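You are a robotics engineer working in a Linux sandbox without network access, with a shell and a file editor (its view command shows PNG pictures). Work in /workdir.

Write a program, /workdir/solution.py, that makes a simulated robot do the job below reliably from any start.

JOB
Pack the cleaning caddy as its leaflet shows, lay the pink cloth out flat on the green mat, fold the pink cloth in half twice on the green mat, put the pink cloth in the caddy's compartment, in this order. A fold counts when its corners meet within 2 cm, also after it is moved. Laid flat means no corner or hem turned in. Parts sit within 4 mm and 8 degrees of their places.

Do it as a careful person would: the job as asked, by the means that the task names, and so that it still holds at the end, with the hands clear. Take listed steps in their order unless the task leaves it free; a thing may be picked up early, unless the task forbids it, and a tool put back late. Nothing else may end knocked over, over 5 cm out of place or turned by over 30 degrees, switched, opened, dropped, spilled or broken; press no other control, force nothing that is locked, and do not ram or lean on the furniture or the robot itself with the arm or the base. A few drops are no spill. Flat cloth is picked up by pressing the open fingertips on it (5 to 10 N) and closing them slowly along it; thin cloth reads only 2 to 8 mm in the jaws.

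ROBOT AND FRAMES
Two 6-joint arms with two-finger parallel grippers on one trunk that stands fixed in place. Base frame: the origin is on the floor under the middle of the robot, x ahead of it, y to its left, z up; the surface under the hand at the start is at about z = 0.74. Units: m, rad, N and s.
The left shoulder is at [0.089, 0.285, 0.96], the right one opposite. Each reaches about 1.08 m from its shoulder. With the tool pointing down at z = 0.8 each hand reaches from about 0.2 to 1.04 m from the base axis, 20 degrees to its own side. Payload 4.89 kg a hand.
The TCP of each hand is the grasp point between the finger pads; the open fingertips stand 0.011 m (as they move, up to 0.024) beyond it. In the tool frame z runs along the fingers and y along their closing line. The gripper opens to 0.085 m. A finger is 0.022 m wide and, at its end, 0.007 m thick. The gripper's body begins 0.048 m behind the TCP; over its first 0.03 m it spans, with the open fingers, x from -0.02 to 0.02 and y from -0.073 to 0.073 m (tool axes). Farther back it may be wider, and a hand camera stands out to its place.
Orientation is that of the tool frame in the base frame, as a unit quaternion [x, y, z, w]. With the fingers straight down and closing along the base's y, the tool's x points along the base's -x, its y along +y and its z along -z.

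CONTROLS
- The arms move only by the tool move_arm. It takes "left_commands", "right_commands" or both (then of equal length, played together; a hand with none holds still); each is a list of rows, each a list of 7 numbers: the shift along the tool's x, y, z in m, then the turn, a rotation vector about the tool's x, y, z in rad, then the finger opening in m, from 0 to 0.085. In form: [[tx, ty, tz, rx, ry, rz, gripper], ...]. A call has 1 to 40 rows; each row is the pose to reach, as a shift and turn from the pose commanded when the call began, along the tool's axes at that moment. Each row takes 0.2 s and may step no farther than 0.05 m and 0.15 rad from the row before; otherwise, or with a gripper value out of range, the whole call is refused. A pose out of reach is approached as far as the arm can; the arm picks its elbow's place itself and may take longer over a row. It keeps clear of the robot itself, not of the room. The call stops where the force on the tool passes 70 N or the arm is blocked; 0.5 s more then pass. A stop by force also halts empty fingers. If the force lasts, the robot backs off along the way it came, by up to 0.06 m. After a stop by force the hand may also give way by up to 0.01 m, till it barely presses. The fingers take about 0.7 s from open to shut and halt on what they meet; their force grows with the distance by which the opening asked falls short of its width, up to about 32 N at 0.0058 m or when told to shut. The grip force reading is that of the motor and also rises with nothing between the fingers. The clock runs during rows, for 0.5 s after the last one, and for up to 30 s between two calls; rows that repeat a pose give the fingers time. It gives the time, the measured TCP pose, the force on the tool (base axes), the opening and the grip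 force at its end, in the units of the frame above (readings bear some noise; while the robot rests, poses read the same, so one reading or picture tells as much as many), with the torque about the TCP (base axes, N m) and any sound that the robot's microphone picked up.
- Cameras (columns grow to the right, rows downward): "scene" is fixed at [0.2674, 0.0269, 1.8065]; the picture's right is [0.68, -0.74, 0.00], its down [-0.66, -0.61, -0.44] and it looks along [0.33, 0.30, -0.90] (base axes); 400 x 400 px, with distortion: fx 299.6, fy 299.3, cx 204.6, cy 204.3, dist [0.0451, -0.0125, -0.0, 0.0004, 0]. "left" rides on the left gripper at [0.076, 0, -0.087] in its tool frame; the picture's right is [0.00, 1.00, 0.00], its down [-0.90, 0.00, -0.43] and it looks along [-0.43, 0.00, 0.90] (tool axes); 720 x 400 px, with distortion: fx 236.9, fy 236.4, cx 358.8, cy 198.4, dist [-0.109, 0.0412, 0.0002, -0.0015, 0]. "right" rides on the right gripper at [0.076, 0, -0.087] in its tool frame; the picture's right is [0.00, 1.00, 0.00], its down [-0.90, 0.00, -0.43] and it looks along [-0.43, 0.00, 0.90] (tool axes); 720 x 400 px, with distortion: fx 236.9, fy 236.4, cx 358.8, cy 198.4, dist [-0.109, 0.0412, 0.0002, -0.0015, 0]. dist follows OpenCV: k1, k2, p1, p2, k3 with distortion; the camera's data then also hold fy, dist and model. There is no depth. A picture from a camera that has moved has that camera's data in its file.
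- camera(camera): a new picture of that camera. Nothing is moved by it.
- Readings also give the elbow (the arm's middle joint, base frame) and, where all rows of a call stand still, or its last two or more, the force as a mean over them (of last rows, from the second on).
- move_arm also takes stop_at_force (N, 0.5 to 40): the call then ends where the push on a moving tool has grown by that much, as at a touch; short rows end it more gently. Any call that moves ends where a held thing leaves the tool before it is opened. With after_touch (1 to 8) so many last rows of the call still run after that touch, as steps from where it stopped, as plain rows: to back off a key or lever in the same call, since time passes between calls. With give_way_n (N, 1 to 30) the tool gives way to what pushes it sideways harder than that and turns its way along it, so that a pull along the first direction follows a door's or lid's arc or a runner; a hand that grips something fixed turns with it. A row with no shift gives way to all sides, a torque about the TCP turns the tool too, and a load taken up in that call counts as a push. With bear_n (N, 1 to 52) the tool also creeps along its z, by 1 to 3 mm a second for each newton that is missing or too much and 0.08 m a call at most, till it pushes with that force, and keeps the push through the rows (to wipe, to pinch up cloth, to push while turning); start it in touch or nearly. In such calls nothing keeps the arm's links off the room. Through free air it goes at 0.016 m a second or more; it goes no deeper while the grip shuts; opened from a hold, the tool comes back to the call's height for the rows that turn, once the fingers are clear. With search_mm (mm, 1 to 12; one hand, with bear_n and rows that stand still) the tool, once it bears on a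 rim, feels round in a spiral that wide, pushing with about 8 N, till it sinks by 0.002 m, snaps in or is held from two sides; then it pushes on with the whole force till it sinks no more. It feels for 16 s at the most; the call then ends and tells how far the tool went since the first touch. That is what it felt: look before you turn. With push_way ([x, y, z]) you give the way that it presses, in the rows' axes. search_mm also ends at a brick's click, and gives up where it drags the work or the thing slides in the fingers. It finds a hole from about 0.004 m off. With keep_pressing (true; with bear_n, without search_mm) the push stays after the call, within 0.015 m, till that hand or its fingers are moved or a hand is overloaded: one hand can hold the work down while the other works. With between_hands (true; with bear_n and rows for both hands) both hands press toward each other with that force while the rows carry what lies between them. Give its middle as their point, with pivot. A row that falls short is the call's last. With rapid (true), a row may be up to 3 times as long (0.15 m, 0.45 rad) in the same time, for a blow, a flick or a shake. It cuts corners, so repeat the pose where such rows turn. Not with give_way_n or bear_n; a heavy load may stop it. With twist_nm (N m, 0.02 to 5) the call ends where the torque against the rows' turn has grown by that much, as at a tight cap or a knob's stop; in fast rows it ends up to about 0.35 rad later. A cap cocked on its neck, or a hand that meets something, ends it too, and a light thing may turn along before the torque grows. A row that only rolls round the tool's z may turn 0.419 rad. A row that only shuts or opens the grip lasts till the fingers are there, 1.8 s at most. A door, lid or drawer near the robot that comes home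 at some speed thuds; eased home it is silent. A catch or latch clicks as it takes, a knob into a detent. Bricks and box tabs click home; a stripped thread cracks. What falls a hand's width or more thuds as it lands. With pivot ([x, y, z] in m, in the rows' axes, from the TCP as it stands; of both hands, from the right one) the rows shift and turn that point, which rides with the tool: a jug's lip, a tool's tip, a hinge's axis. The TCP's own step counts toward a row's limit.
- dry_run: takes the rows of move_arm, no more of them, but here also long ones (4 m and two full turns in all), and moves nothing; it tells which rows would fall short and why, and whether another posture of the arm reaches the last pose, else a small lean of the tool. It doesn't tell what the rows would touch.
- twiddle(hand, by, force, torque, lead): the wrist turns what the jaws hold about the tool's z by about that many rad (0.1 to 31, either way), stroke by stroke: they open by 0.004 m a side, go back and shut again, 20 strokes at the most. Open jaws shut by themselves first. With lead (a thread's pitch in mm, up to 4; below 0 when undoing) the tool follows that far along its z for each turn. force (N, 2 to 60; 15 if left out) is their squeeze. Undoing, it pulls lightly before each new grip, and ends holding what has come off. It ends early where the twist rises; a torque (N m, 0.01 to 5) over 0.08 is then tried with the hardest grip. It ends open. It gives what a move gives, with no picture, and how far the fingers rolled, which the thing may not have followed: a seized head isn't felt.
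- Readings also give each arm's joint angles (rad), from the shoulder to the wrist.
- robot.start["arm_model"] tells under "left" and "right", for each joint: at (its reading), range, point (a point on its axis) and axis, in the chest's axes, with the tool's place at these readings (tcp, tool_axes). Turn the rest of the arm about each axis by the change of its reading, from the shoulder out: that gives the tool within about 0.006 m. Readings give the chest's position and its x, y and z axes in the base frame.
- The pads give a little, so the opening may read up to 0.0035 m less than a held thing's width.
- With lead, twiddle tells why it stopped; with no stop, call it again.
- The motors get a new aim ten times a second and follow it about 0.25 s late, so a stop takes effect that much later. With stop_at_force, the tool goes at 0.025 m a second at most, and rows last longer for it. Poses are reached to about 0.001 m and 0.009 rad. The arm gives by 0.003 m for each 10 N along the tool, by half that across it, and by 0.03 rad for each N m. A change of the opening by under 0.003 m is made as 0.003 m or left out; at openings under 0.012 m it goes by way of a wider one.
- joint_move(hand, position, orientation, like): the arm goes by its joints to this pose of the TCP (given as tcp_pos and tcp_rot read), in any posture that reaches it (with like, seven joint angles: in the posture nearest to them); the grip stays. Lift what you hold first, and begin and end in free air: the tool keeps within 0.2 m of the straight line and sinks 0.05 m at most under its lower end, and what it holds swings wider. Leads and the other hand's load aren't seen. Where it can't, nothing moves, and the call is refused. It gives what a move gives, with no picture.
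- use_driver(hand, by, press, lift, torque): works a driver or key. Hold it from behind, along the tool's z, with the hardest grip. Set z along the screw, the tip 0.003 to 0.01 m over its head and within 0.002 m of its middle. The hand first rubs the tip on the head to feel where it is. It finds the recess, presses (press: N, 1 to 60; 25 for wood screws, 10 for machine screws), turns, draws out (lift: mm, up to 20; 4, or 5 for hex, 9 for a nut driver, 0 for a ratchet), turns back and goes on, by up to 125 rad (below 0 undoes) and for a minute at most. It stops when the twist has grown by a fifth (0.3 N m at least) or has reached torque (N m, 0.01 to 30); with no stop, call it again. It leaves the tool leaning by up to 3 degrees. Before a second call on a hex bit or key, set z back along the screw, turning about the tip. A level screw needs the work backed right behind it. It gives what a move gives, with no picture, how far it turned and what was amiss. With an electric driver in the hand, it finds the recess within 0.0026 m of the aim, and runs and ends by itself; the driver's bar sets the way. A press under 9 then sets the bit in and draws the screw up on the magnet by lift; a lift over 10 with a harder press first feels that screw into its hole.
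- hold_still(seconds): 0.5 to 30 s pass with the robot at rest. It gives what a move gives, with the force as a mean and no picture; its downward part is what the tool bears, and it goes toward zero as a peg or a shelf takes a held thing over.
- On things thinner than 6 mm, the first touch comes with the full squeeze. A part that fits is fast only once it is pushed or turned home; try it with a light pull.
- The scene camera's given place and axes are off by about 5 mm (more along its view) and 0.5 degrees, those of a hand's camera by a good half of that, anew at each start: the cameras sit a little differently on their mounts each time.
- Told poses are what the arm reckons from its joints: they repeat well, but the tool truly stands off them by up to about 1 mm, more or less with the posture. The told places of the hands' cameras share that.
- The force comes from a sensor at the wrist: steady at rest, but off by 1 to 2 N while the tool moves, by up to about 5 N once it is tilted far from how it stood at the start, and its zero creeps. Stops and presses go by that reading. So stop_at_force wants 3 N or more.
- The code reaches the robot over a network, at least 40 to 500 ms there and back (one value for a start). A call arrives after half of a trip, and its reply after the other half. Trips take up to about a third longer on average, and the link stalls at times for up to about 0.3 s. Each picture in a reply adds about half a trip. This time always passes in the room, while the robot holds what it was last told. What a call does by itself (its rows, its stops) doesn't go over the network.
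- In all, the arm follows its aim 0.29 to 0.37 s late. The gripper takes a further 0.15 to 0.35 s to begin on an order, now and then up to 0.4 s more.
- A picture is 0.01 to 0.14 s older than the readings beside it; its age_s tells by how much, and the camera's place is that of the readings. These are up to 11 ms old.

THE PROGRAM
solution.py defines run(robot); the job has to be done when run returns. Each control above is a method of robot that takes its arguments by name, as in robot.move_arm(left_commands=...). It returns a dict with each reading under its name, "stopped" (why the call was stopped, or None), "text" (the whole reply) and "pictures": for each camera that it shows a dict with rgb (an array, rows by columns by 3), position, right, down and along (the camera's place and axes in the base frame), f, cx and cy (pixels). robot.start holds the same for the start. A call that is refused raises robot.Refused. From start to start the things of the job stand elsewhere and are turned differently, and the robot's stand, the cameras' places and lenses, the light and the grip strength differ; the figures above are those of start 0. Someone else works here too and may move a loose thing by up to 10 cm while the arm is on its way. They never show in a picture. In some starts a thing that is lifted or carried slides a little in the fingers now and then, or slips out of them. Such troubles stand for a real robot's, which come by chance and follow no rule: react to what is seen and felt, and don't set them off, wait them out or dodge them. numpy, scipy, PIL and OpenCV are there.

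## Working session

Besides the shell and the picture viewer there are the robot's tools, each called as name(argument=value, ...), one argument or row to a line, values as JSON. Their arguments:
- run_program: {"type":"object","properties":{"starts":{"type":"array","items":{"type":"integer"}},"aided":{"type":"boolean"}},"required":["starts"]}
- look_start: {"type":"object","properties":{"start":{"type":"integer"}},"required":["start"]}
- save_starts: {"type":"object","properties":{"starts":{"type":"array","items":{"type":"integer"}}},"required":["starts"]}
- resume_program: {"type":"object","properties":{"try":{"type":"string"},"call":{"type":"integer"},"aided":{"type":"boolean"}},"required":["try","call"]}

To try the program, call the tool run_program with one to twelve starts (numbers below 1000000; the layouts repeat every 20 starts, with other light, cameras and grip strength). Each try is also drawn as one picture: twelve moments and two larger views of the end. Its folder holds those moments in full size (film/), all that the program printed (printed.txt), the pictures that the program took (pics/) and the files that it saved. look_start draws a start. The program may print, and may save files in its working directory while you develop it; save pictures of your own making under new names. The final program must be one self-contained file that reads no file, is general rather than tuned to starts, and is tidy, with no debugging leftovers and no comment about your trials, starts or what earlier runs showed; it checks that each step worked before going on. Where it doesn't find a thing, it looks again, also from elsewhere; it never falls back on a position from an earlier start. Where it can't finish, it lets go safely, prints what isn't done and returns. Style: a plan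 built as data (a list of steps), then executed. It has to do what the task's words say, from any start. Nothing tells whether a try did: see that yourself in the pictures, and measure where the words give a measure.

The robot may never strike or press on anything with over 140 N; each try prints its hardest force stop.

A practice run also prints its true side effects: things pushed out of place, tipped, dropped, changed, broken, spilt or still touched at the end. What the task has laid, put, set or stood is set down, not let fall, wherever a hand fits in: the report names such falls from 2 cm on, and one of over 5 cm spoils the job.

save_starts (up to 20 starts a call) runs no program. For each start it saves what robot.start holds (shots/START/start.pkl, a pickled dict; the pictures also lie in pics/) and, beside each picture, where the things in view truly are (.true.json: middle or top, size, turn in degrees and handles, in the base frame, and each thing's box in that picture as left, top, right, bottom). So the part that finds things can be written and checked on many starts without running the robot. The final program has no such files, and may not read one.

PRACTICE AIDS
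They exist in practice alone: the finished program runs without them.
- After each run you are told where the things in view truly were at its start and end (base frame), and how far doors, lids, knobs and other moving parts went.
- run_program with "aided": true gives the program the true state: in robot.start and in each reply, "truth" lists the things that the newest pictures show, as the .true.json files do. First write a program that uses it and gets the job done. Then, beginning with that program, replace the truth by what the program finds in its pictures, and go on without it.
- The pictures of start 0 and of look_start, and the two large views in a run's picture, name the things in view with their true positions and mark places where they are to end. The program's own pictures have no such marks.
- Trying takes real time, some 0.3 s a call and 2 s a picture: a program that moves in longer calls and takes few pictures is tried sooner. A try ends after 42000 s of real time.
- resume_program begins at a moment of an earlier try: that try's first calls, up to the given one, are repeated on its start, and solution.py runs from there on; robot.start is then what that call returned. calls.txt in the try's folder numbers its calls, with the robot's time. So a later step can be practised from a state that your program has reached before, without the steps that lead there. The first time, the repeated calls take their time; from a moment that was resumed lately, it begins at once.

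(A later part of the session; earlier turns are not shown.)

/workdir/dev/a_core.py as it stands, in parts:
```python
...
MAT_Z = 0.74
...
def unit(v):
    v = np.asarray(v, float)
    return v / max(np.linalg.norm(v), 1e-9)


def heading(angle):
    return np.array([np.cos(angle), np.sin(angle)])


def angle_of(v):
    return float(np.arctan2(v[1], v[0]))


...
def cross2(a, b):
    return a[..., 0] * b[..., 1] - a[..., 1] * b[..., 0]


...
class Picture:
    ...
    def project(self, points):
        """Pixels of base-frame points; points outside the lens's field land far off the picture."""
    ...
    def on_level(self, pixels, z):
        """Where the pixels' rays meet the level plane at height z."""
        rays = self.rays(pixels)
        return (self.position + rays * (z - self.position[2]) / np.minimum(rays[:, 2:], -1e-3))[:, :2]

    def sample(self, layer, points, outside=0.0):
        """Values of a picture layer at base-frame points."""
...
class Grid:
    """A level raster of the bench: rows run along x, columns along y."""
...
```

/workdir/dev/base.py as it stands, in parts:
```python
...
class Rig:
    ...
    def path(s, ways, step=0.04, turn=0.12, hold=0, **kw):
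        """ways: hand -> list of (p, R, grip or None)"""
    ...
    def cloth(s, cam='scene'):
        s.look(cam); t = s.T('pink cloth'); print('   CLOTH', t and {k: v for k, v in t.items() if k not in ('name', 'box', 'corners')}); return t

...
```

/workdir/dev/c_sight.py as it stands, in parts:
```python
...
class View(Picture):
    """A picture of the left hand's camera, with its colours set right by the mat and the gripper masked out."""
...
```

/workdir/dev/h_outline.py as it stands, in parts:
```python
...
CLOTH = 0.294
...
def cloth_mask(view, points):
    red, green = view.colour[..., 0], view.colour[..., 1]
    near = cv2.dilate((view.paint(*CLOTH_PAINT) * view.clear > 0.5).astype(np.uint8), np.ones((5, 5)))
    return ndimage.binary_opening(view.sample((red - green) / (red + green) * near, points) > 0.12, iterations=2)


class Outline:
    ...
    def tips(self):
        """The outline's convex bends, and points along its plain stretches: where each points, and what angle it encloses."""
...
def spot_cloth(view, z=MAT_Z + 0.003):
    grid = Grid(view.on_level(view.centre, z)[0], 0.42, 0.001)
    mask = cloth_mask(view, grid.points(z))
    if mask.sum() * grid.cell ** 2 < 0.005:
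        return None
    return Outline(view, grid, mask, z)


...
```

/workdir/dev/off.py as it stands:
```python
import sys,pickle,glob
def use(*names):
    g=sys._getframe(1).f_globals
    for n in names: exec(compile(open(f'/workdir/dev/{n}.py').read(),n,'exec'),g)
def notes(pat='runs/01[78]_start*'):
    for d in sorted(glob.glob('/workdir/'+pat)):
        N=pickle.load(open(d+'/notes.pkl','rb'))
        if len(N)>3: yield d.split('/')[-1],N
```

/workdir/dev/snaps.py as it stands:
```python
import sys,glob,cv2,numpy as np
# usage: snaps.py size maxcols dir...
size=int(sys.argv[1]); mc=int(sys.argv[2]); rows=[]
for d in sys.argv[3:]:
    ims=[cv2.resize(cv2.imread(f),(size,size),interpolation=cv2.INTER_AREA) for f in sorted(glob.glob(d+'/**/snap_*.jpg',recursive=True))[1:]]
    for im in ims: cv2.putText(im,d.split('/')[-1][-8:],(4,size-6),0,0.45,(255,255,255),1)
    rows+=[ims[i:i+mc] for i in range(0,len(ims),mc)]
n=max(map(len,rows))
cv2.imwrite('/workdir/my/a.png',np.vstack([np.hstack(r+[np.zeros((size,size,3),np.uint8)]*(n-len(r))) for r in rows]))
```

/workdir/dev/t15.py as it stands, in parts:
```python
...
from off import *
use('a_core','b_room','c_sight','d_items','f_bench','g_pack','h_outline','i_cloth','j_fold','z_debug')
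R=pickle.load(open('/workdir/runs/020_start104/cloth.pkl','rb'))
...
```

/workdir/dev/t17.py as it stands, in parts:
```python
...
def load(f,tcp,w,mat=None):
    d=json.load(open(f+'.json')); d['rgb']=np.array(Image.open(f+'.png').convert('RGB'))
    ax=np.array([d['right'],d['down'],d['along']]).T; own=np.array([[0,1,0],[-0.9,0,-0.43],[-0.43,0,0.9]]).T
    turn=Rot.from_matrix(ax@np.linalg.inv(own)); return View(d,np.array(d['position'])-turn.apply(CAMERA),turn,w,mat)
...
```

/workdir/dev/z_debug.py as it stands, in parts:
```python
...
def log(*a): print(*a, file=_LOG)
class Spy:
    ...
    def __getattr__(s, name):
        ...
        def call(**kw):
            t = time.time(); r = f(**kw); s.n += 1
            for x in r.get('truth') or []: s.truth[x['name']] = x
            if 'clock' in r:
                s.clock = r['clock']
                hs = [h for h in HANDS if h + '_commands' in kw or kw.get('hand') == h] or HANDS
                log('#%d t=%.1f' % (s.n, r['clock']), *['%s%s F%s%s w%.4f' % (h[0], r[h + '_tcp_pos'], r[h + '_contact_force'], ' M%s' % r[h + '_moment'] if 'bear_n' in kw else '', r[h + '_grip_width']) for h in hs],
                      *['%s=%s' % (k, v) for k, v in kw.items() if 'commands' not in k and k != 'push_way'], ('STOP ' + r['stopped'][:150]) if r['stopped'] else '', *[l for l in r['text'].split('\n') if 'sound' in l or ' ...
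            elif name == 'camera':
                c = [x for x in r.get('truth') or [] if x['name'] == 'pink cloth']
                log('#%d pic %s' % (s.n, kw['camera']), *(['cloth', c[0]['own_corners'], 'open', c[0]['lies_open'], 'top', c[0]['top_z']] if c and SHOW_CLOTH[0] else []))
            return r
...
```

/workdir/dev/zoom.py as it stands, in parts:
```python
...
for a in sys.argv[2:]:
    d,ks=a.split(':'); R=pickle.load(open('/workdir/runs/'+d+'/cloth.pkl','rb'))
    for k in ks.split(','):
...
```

View /workdir/my/a.png

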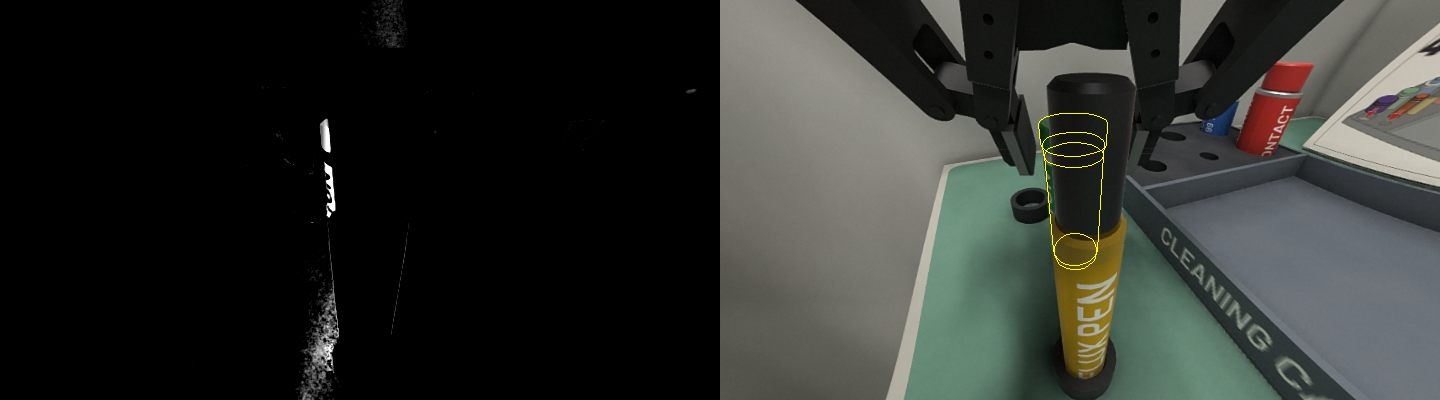

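```bash
cd /workdir; cat > dev/t18.py <<'E'
import sys,os; sys.path.insert(0,'/workdir/dev')
from off import *
use('a_core','b_room','c_sight','d_items','h_outline')
rows=[];ims=[]
for d in sorted(glob.glob('/workdir/runs/02[01]_start*')):
    if not os.path.exists(d+'/cloth.pkl'): continue
    for k,r in enumerate(pickle.load(open(d+'/cloth.pkl','rb'))):
        if 'taken' not in r: continue
        v=View(r['pic'],r['tcp'],Rot.from_quat(r['quat']),r['width']); o=spot_cloth(v)
        if o is None: continue
        c=v.on_level(v.project(np.array(r['truth']['own_corners'])),MAT_Z+0.003)
        for t in o.tips():
            if t.angle>np.radians(135): continue
            i=np.argmin(np.linalg.norm(o.line-t.xy,axis=1)); L=np.roll(o.line,-i,0)
            runs=[];dirs=[];offs=[]
            for S in (L,np.r_[L[:1],L[:0:-1]]):
                p=S[4:22]; m=p.mean(0); e=unit(np.linalg.svd(p-m)[2][0]); e*=np.sign(e@(m-S[0]))
                n=22
                while n<min(len(S)//2,170):
                    ch=unit(S[n]-S[4])
                    if np.abs(cross2(ch,S[4:n]-S[4])).max()>0.005: break
                    n+=2
                runs.append(np.linalg.norm(S[n]-S[0])); dirs.append(e); offs.append((m,e,np.abs(cross2(e,p-m)).max()))
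            (m1,e1,b1),(m2,e2,b2)=offs
            X=m1+e1*cross2(m2-m1,e2)/(cross2(e1,e2)+1e-9); blunt=(X-t.xy)@t.out
            g=Grid((0,0),0.06,0.001); pts=t.xy-(g.xy[...,:1]+0.04)*t.out+g.xy[...,1:]*heading(angle_of(t.out)+np.pi/2); P=np.dstack([pts,np.full(pts.shape[:2],MAT_Z+0.003)])
            patch=v.sample(v.colour,P); m=ndimage.binary_erosion(cloth_mask(v,P),iterations=5)&(np.linalg.norm(pts-t.xy,axis=-1)<0.06)
            red=patch[...,0]; shade=red[m].std()/red[m].mean() if m.sum()>30 else 0.1
            dd=np.sort(np.linalg.norm(c-t.xy,axis=1))
            rows.append((d[-3:],r['n'],dd[0],dd[1],np.degrees(t.angle),min(runs),max(runs),blunt,max(b1,b2),shade,np.linalg.norm(t.xy-o.middle),o.area/CLOTH**2)); ims.append(patch)
pickle.dump((rows,ims),open('/workdir/my/tips.pkl','wb'))
A=np.array([r[2:] for r in rows]); print(len(A),(A[:,0]<0.012).sum())
order=np.argsort(A[:,0]); sel=list(order[:(A[:,0]<0.012).sum()][::2][:60])+list(order[(A[order,0]>0.02)&(A[order,2]<115)][::2][:60])
T=[]
for i in sel:
    im=(np.clip(ims[i]*1.25,0,1)*255).astype(np.uint8)[:,:,::-1].copy(); cv2.putText(im,'%d/%d a%d'%(A[i,0]*1000,A[i,1]*1000,A[i,2]),(2,12),0,0.4,(0,0,0),1); T.append(im)
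while len(T)%12: T.append(T[0]*0)
cv2.imwrite('/workdir/my/a.png',np.vstack([np.hstack(T[i:i+12]) for i in range(0,len(T),12)]))
E
python3 dev/t18.py
```

```text
359 138
```

View /workdir/my/a.png

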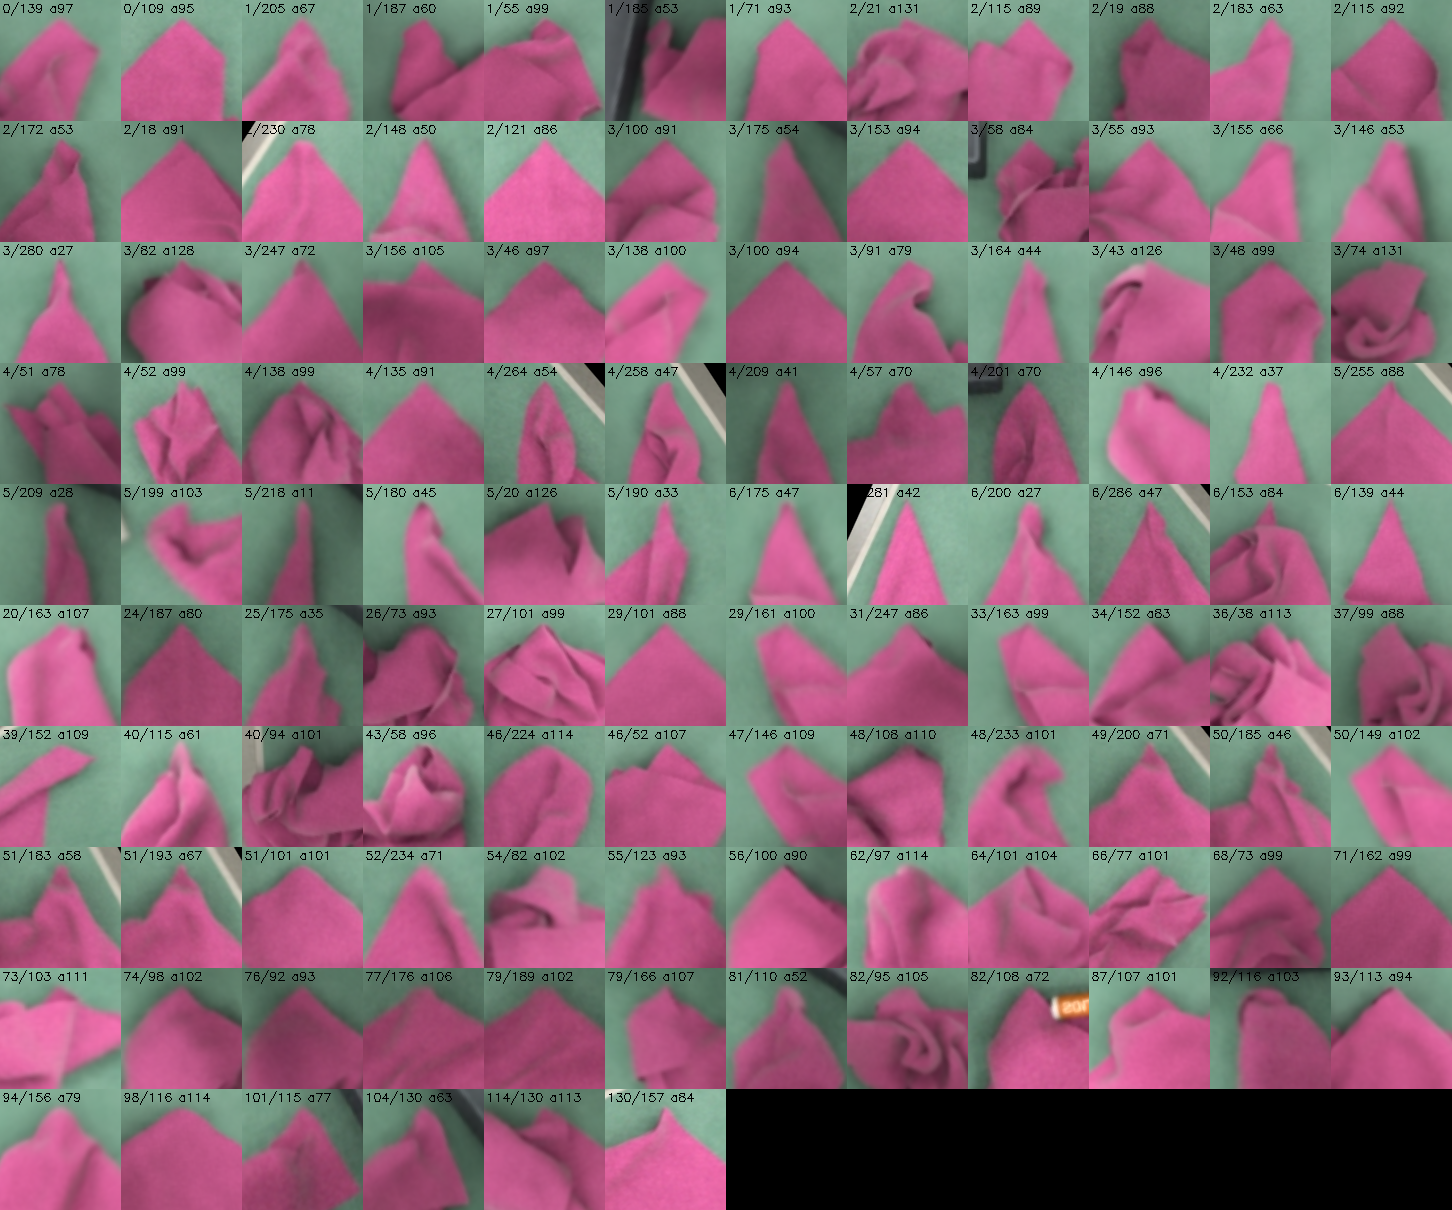

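```bash
cd /workdir; cat > dev/t19.py <<'E'
import pickle,numpy as np
from scipy.optimize import minimize
rows,_=pickle.load(open('my/tips.pkl','rb')); A=np.array([r[2:] for r in rows]); y=A[:,0]<0.014
d,d2,ang,rmin,rmax,blunt,bow,shade,prot,area=A.T
for lo,hi in ((0,50),(50,65),(65,80),(80,88),(88,96),(96,104),(104,115),(115,135)):
    m=(ang>=lo)&(ang<hi); s=m&(shade<0.03)&(bow<0.0015); p=m&(prot>0.14)
    print(lo,hi,m.sum(),y[m].mean().round(2),'| smooth',s.sum(),y[s].mean().round(2) if s.any() else '', '| protruding',p.sum(),y[p].mean().round(2) if p.any() else '')
print(np.percentile(shade,[10,25,50,75]),np.percentile(bow,[10,25,50,75]))
F={'blunt angle':np.clip((ang-92)/15,0,2),'acute':np.clip((80-ang)/25,0,1),'rmin':np.clip(rmin,0,0.12)*10,'rmax':np.clip(rmax,0,0.25)*5,'bow':np.log(np.clip(bow,0.0004,0.004)*1000),'shade':np.log(shade/0.03),'prot':prot*10,'area':area*3,'blunt':np.clip(blunt,0,0.01)*200}
def fit(keys):
    X=np.c_[np.ones(len(y)),np.array([F[k] for k in keys]).T]
    f=lambda w: np.logaddexp(0,-(2*y-1)*(X@w)).sum()+0.1*w[1:]@w[1:]
    r=minimize(f,np.zeros(X.shape[1])); p=1/(1+np.exp(-X@r.x)); print(round(r.fun,1),dict(zip(['1']+keys,r.x.round(2))),'p>.8',(p>.8).sum(),y[p>.8].mean().round(2)); return p
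fit(list(F)); fit(['blunt angle','acute']); fit(['blunt angle','prot']);  fit(['blunt angle','prot','area']); fit(['blunt angle','prot','bow']); fit(['blunt angle','prot','area','bow','shade']); fit(['blunt angle','prot','area','rmin'])
E
python3 dev/t19.py
```

```text
0 50 31 0.9 | smooth 8 1.0 | protruding 31 0.9
50 65 29 0.62 | smooth 0  | protruding 23 0.57
65 80 31 0.61 | smooth 0  | protruding 19 0.63
80 88 23 0.61 | smooth 3 0.67 | protruding 14 0.71
88 96 49 0.63 | smooth 5 0.8 | protruding 19 0.84
96 104 40 0.38 | smooth 0  | protruding 11 0.36
104 115 41 0.17 | smooth 0  | protruding 11 0.18
115 135 115 0.12 | smooth 0  | protruding 18 0.06
[0.03369493 0.04893053 0.07034218 0.10590391] [0.00052366 0.00091778 0.00184181 0.00344882]
173.3 {'1': np.float64(0.77), 'blunt angle': np.float64(-1.31), 'acute': np.float64(1.05), 'rmin': np.float64(-0.75), 'rmax': np.float64(1.21), 'bow': np.float64(0.13), 'shade': np.float64(-0.95), 'prot': np.float64(0.81), 'area': np.float64(-0.5), 'blunt': np.float64(-0.64)} p>.8 42 0.86
188.0 {'1': np.float64(0.37), 'blunt angle': np.float64(-1.32), 'acute': np.float64(0.91)} p>.8 0 nan
184.2 {'1': np.float64(-1.31), 'blunt angle': np.float64(-1.21), 'prot': np.float64(1.3)} p>.8 14 1.0
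184.1 {'1': np.float64(-1.33), 'blunt angle': np.float64(-1.19), 'prot': np.float64(1.43), 'area': np.float64(-0.14)} p>.8 20 0.95
184.2 {'1': np.float64(-1.31), 'blunt angle': np.float64(-1.21), 'prot': np.float64(1.3), 'bow': np.float64(0.0)} p>.8 14 1.0
178.0 {'1': np.float64(0.28), 'blunt angle': np.float64(-1.2), 'prot': np.float64(0.89), 'area': np.float64(-0.24), 'bow': np.float64(0.17), 'shade': np.float64(-1.05)} p>.8 32 0.91
184.0 {'1': np.float64(-1.44), 'blunt angle': np.float64(-1.18), 'prot': np.float64(1.41), 'area': np.float64(-0.19), 'rmin': np.float64(0.26)} p>.8 19 1.0/workdir/dev/t19.py:13: RuntimeWarning: Mean of empty slice.
  r=minimize(f,np.zeros(X.shape[1])); p=1/(1+np.exp(-X@r.x)); print(round(r.fun,1),dict(zip(['1']+keys,r.x.round(2))),'p>.8',(p>.8).sum(),y[p>.8].mean().round(2)); return p
numpy/_core/_methods.py:144: RuntimeWarning: invalid value encountered in scalar divide
  ret = ret.dtype.type(ret / rcount)
```

```bash
cd /workdir; for d in runs/021_start*; do grep -A12 " span " $d/log.txt | grep -E "span|HANG|TROUBLE" | sed -E 's/ +HANG//; s/, /,/g; s/the cloth has.*//' | tr '\n' ' ' | sed 's/ *span/\n&/g' | sed "s/^ */${d: -3} /" | grep span | cut -c1-190; done
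```

```text
200 span 0.230 way -1  l [207,204,31,255] r [46,168,251,33] drop [37,140,-18,14]  l [198,213,32,247] r [58,166,242,33] drop [50,148,-19,14] 
201 span 0.383 way -1  l [403,261,32,227] r [32,258,411,243] drop [-13,175,-6,116]  l [395,266,32,226] r [32,261,403,249] drop [-14,183,-6,128]
201 span 0.304 way -1  l [374,272,23,251] r [146,126,320,304] drop [141,113,-9,226]  l [368,273,23,254] r [147,125,313,311] drop [143,117,-9,234] 
202 span 0.390 way -1  l [413,251,34,250] r [31,256,409,153] drop [-9,162,-4,50]  l [404,253,35,222] r [32,259,402,231] drop [-11,169,-4,87] 
203 span 0.269 way -1  l [280,174,67,202] r [18,243,219,242] drop [-8,153,27,170]  l [272,175,67,201] r [17,248,213,241] drop [-8,159,30,173]
203 span 0.268 way 1  l [294,219,90,110] r [28,250,289,214] drop [-12,190,87,75]  l [285,225,92,129] r [28,254,294,201] drop [-11,199,89,80]
203 span 0.278 way 1  l [359,227,25,231] r [154,99,295,293] drop [137,75,-9,214]  l [363,235,25,232] r [160,101,287,303] drop [143,88,-9,222] 
204 span 0.197 way -1  l [125,194,221,143] r [176,29,246,242] drop [111,32,207,141]  l [131,186,225,146] r [181,29,255,237] drop [119,28,211,143]
204 span 0.248 way 1  l [331,235,33,225] r [193,41,258,307] drop [191,28,-7,222]  l [323,232,33,232] r [196,42,250,313] drop [194,31,-7,230]
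204 span 0.271 way 1  l [368,242,20,219] r [188,51,285,299] drop [181,37,-2,211]  l [354,242,21,228] r [186,50,277,308] drop [180,41,-3,222]
204 span 0.252 way -1  l [269,330,251,19] r [27,225,370,267] drop [-12,223,250,8]  l [261,335,252,21] r [26,226,366,261] drop [-11,225,251,6]
204 span 0.215 way -1  l [353,229,32,235] r [246,316,232,37] drop [242,228,-7,0]  l [346,228,31,226] r [248,311,223,37] drop [243,227,-8,2]
204 span 0.256 way 1  l [359,234,17,237] r [220,26,268,341] drop [218,0,2,237]  l [349,226,17,238] r [220,26,261,337] drop [215,2,1,238] 
206 span 0.256 way 1  l [233,223,17,252] r [42,179,268,76] drop [-12,149,1,75]  l [226,222,17,247] r [41,178,260,70] drop [-15,153,1,69]
206 span 0.236 way -1  l [298,220,11,234] r [155,97,244,272] drop [148,88,0,217]  l [297,220,12,236] r [151,101,236,272] drop [144,97,2,222] 
207 span 0.284 way 1  l [293,198,74,218] r [20,237,287,195] drop [-15,162,-8,146]  l [286,200,72,216] r [21,238,284,212] drop [-19,167,-4,160]
207 span 0.272 way -1  l [284,89,29,89] r [17,255,281,256] drop [-2,79,-23,82]  l [277,90,30,90] r [18,260,269,258] drop [-1,84,-25,87]
207 span 0.314 way 1  l [329,169,59,215] r [24,240,280,247] drop [-14,129,0,169]  l [321,176,55,223] r [24,245,276,251] drop [-16,141,9,180]
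207 span 0.305 way 1  l [299,184,56,245] r [68,195,276,233] drop [65,112,-12,183]  l [298,185,56,247] r [66,197,271,234] drop [63,119,-13,187] 
209 span 0.328 way -1  l [345,234,48,203] r [32,249,310,143] drop [-24,177,42,43]  l [337,242,48,202] r [32,251,310,148] drop [-23,188,46,55]
209 span 0.225 way 1  l [39,210,332,232] r [244,324,218,33] drop [34,208,218,30]  l [39,213,329,225] r [237,324,222,32] drop [33,210,220,28] TROUBLE the cloth does not come to lie flat 
210 span 0.297 way -1  l [260,21,224,336] r [119,310,290,91] drop [104,15,204,87]  l [262,21,229,324] r [121,304,293,101] drop [109,13,210,94] TROUBLE the cloth does not come to lie flat 
211 span 0.216 way -1  l [238,31,232,316] r [335,229,23,244] drop [233,-16,-10,242]  l [238,30,223,324] r [327,221,23,249] drop [232,-14,-11,247]
211 span 0.207 way 1  l [30,234,330,225] r [228,319,253,26] drop [21,224,252,11]  l [31,234,326,215] r [219,318,254,26] drop [23,229,252,11] TROUBLE the cloth does not come to lie flat 
```

```bash
cd /workdir; python3 dev/snaps.py 190 9 runs/021_start201 runs/021_start204 runs/021_start207 runs/020_start104; grep -n -B8 -A3 "left the tool" runs/021_start201/log.txt | head -30
```

```text
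105-#93 t=194.8 l[0.7152, 0.2472, 0.919] F[-0.1, 0.1, 0.2] w0.0372  (13s)
106-#94 t=197.0 l[0.7295, 0.1846, 0.8788] F[0.2, -0.1, -0.5] w0.0372  (4s)
107-#95 pic left
108-#96 t=198.6 l[0.7281, 0.1855, 0.8655] F[0.3, -0.4, -0.3] w0.0369  (3s)
109-#97 t=201.3 l[0.7285, 0.1863, 0.8227] F[0.4, -0.5, -0.5] w0.0369 stop_at_force=8  (5s)
110-#98 pic left
111-#99 t=204.1 l[0.7285, 0.1864, 0.823] F[0.2, -0.5, -0.5] w0.0228  (5s)
112-#100 t=205.6 l[0.7292, 0.1856, 0.8734] F[0.3, 0.1, -1.4] w0.0228  (4s)
113:#101 t=207.6 l[0.6853, 0.3473, 0.9621] F[0.1, -0.4, -0.4] w0.0156 STOP stopped in row 7 (left hand): the held thing left the tool; the commanded pose is now the measured one (7s)
114:TROUBLE stopped in row 7 (left hand): the held thing left the tool; the commanded pose is now the measured one
115-== pack solder tube
116-#102 t=210.7 l[0.5516, 0.3485, 1.1002] F[0.1, 0.0, 0.2] w0.0849  (10s)
117-#103 pic left
--
155-   flat? sides [0.143 0.055 0.207 0.239] stray 0.024 area 0.235
156-#130 t=260.0 l[0.7386, 0.2398, 1.0543] F[0.2, -0.5, 0.7] w0.0849  (4s)
157-#131 pic left
158-   CHOICE (11,) 0.19 135/0.00/36mm 110/0.16/47mm 53/0.03/0mm *72/0.29/82mm 117/0.06/15mm 142/0.00/32mm
159-#132 t=264.5 l[0.7715, 0.0484, 0.7685] F[0.2, -0.4, 0.5] w0.0345 r[0.4322, -0.2412, 1.0604] F[-0.8, -0.9, -0.4] w0.0852  (9s)
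160-   TRUE down [[0.732, -0.047, 0.741], [0.701, 0.018, 0.753], [0.688, 0.006, 0.762], [0.892, -0.103, 0.758]] 01 73 23 231 03 170 12 20 02 72 13 226 open 0.24
161-#133 t=272.6 l[0.772, 0.0483, 0.7678] F[0.1, 0.7, 7.1] M[0.06, 0.0, 0.01] w0.0039 bear_n=7  (89s)
162-   PINCH left try 0 open 0.034 depth 0.028 w 0.0039 corner 1 65mm
163:#134 t=275.0 l[0.6795, 0.0629, 1.0436] F[0.1, -0.3, -0.4] w0.0000 STOP stopped in row 9 (left hand): the held thing left the tool; the commanded pose is now the measured one (22s)
164-TROUBLE the cloth has slipped from the fingers
165-   TRIAL {'depth': 0.028, 'opening': 0.028, 'press': 0}
166-#135 t=278.7 l[0.6384, 0.0698, 1.1128] F[-0.1, 0.0, -0.2] w0.0852 r[0.4322, -0.2412, 1.0605] F[-0.7, 0.2, -0.5] w0.0852  (10s)
--
251-#182 pic left
252-   TRUE seen 9 [[0.636, -0.149, 0.745], [0.608, -0.03, 0.744], [0.483, 0.232, 0.749], [0.747, 0.116, 0.751]] 01 122 23 288 03 287 12 290 02 411 13 202 open 0.71
253-   flat? sides [0.318 0.141 0.282 0.283] stray 0.015 area 0.699
```

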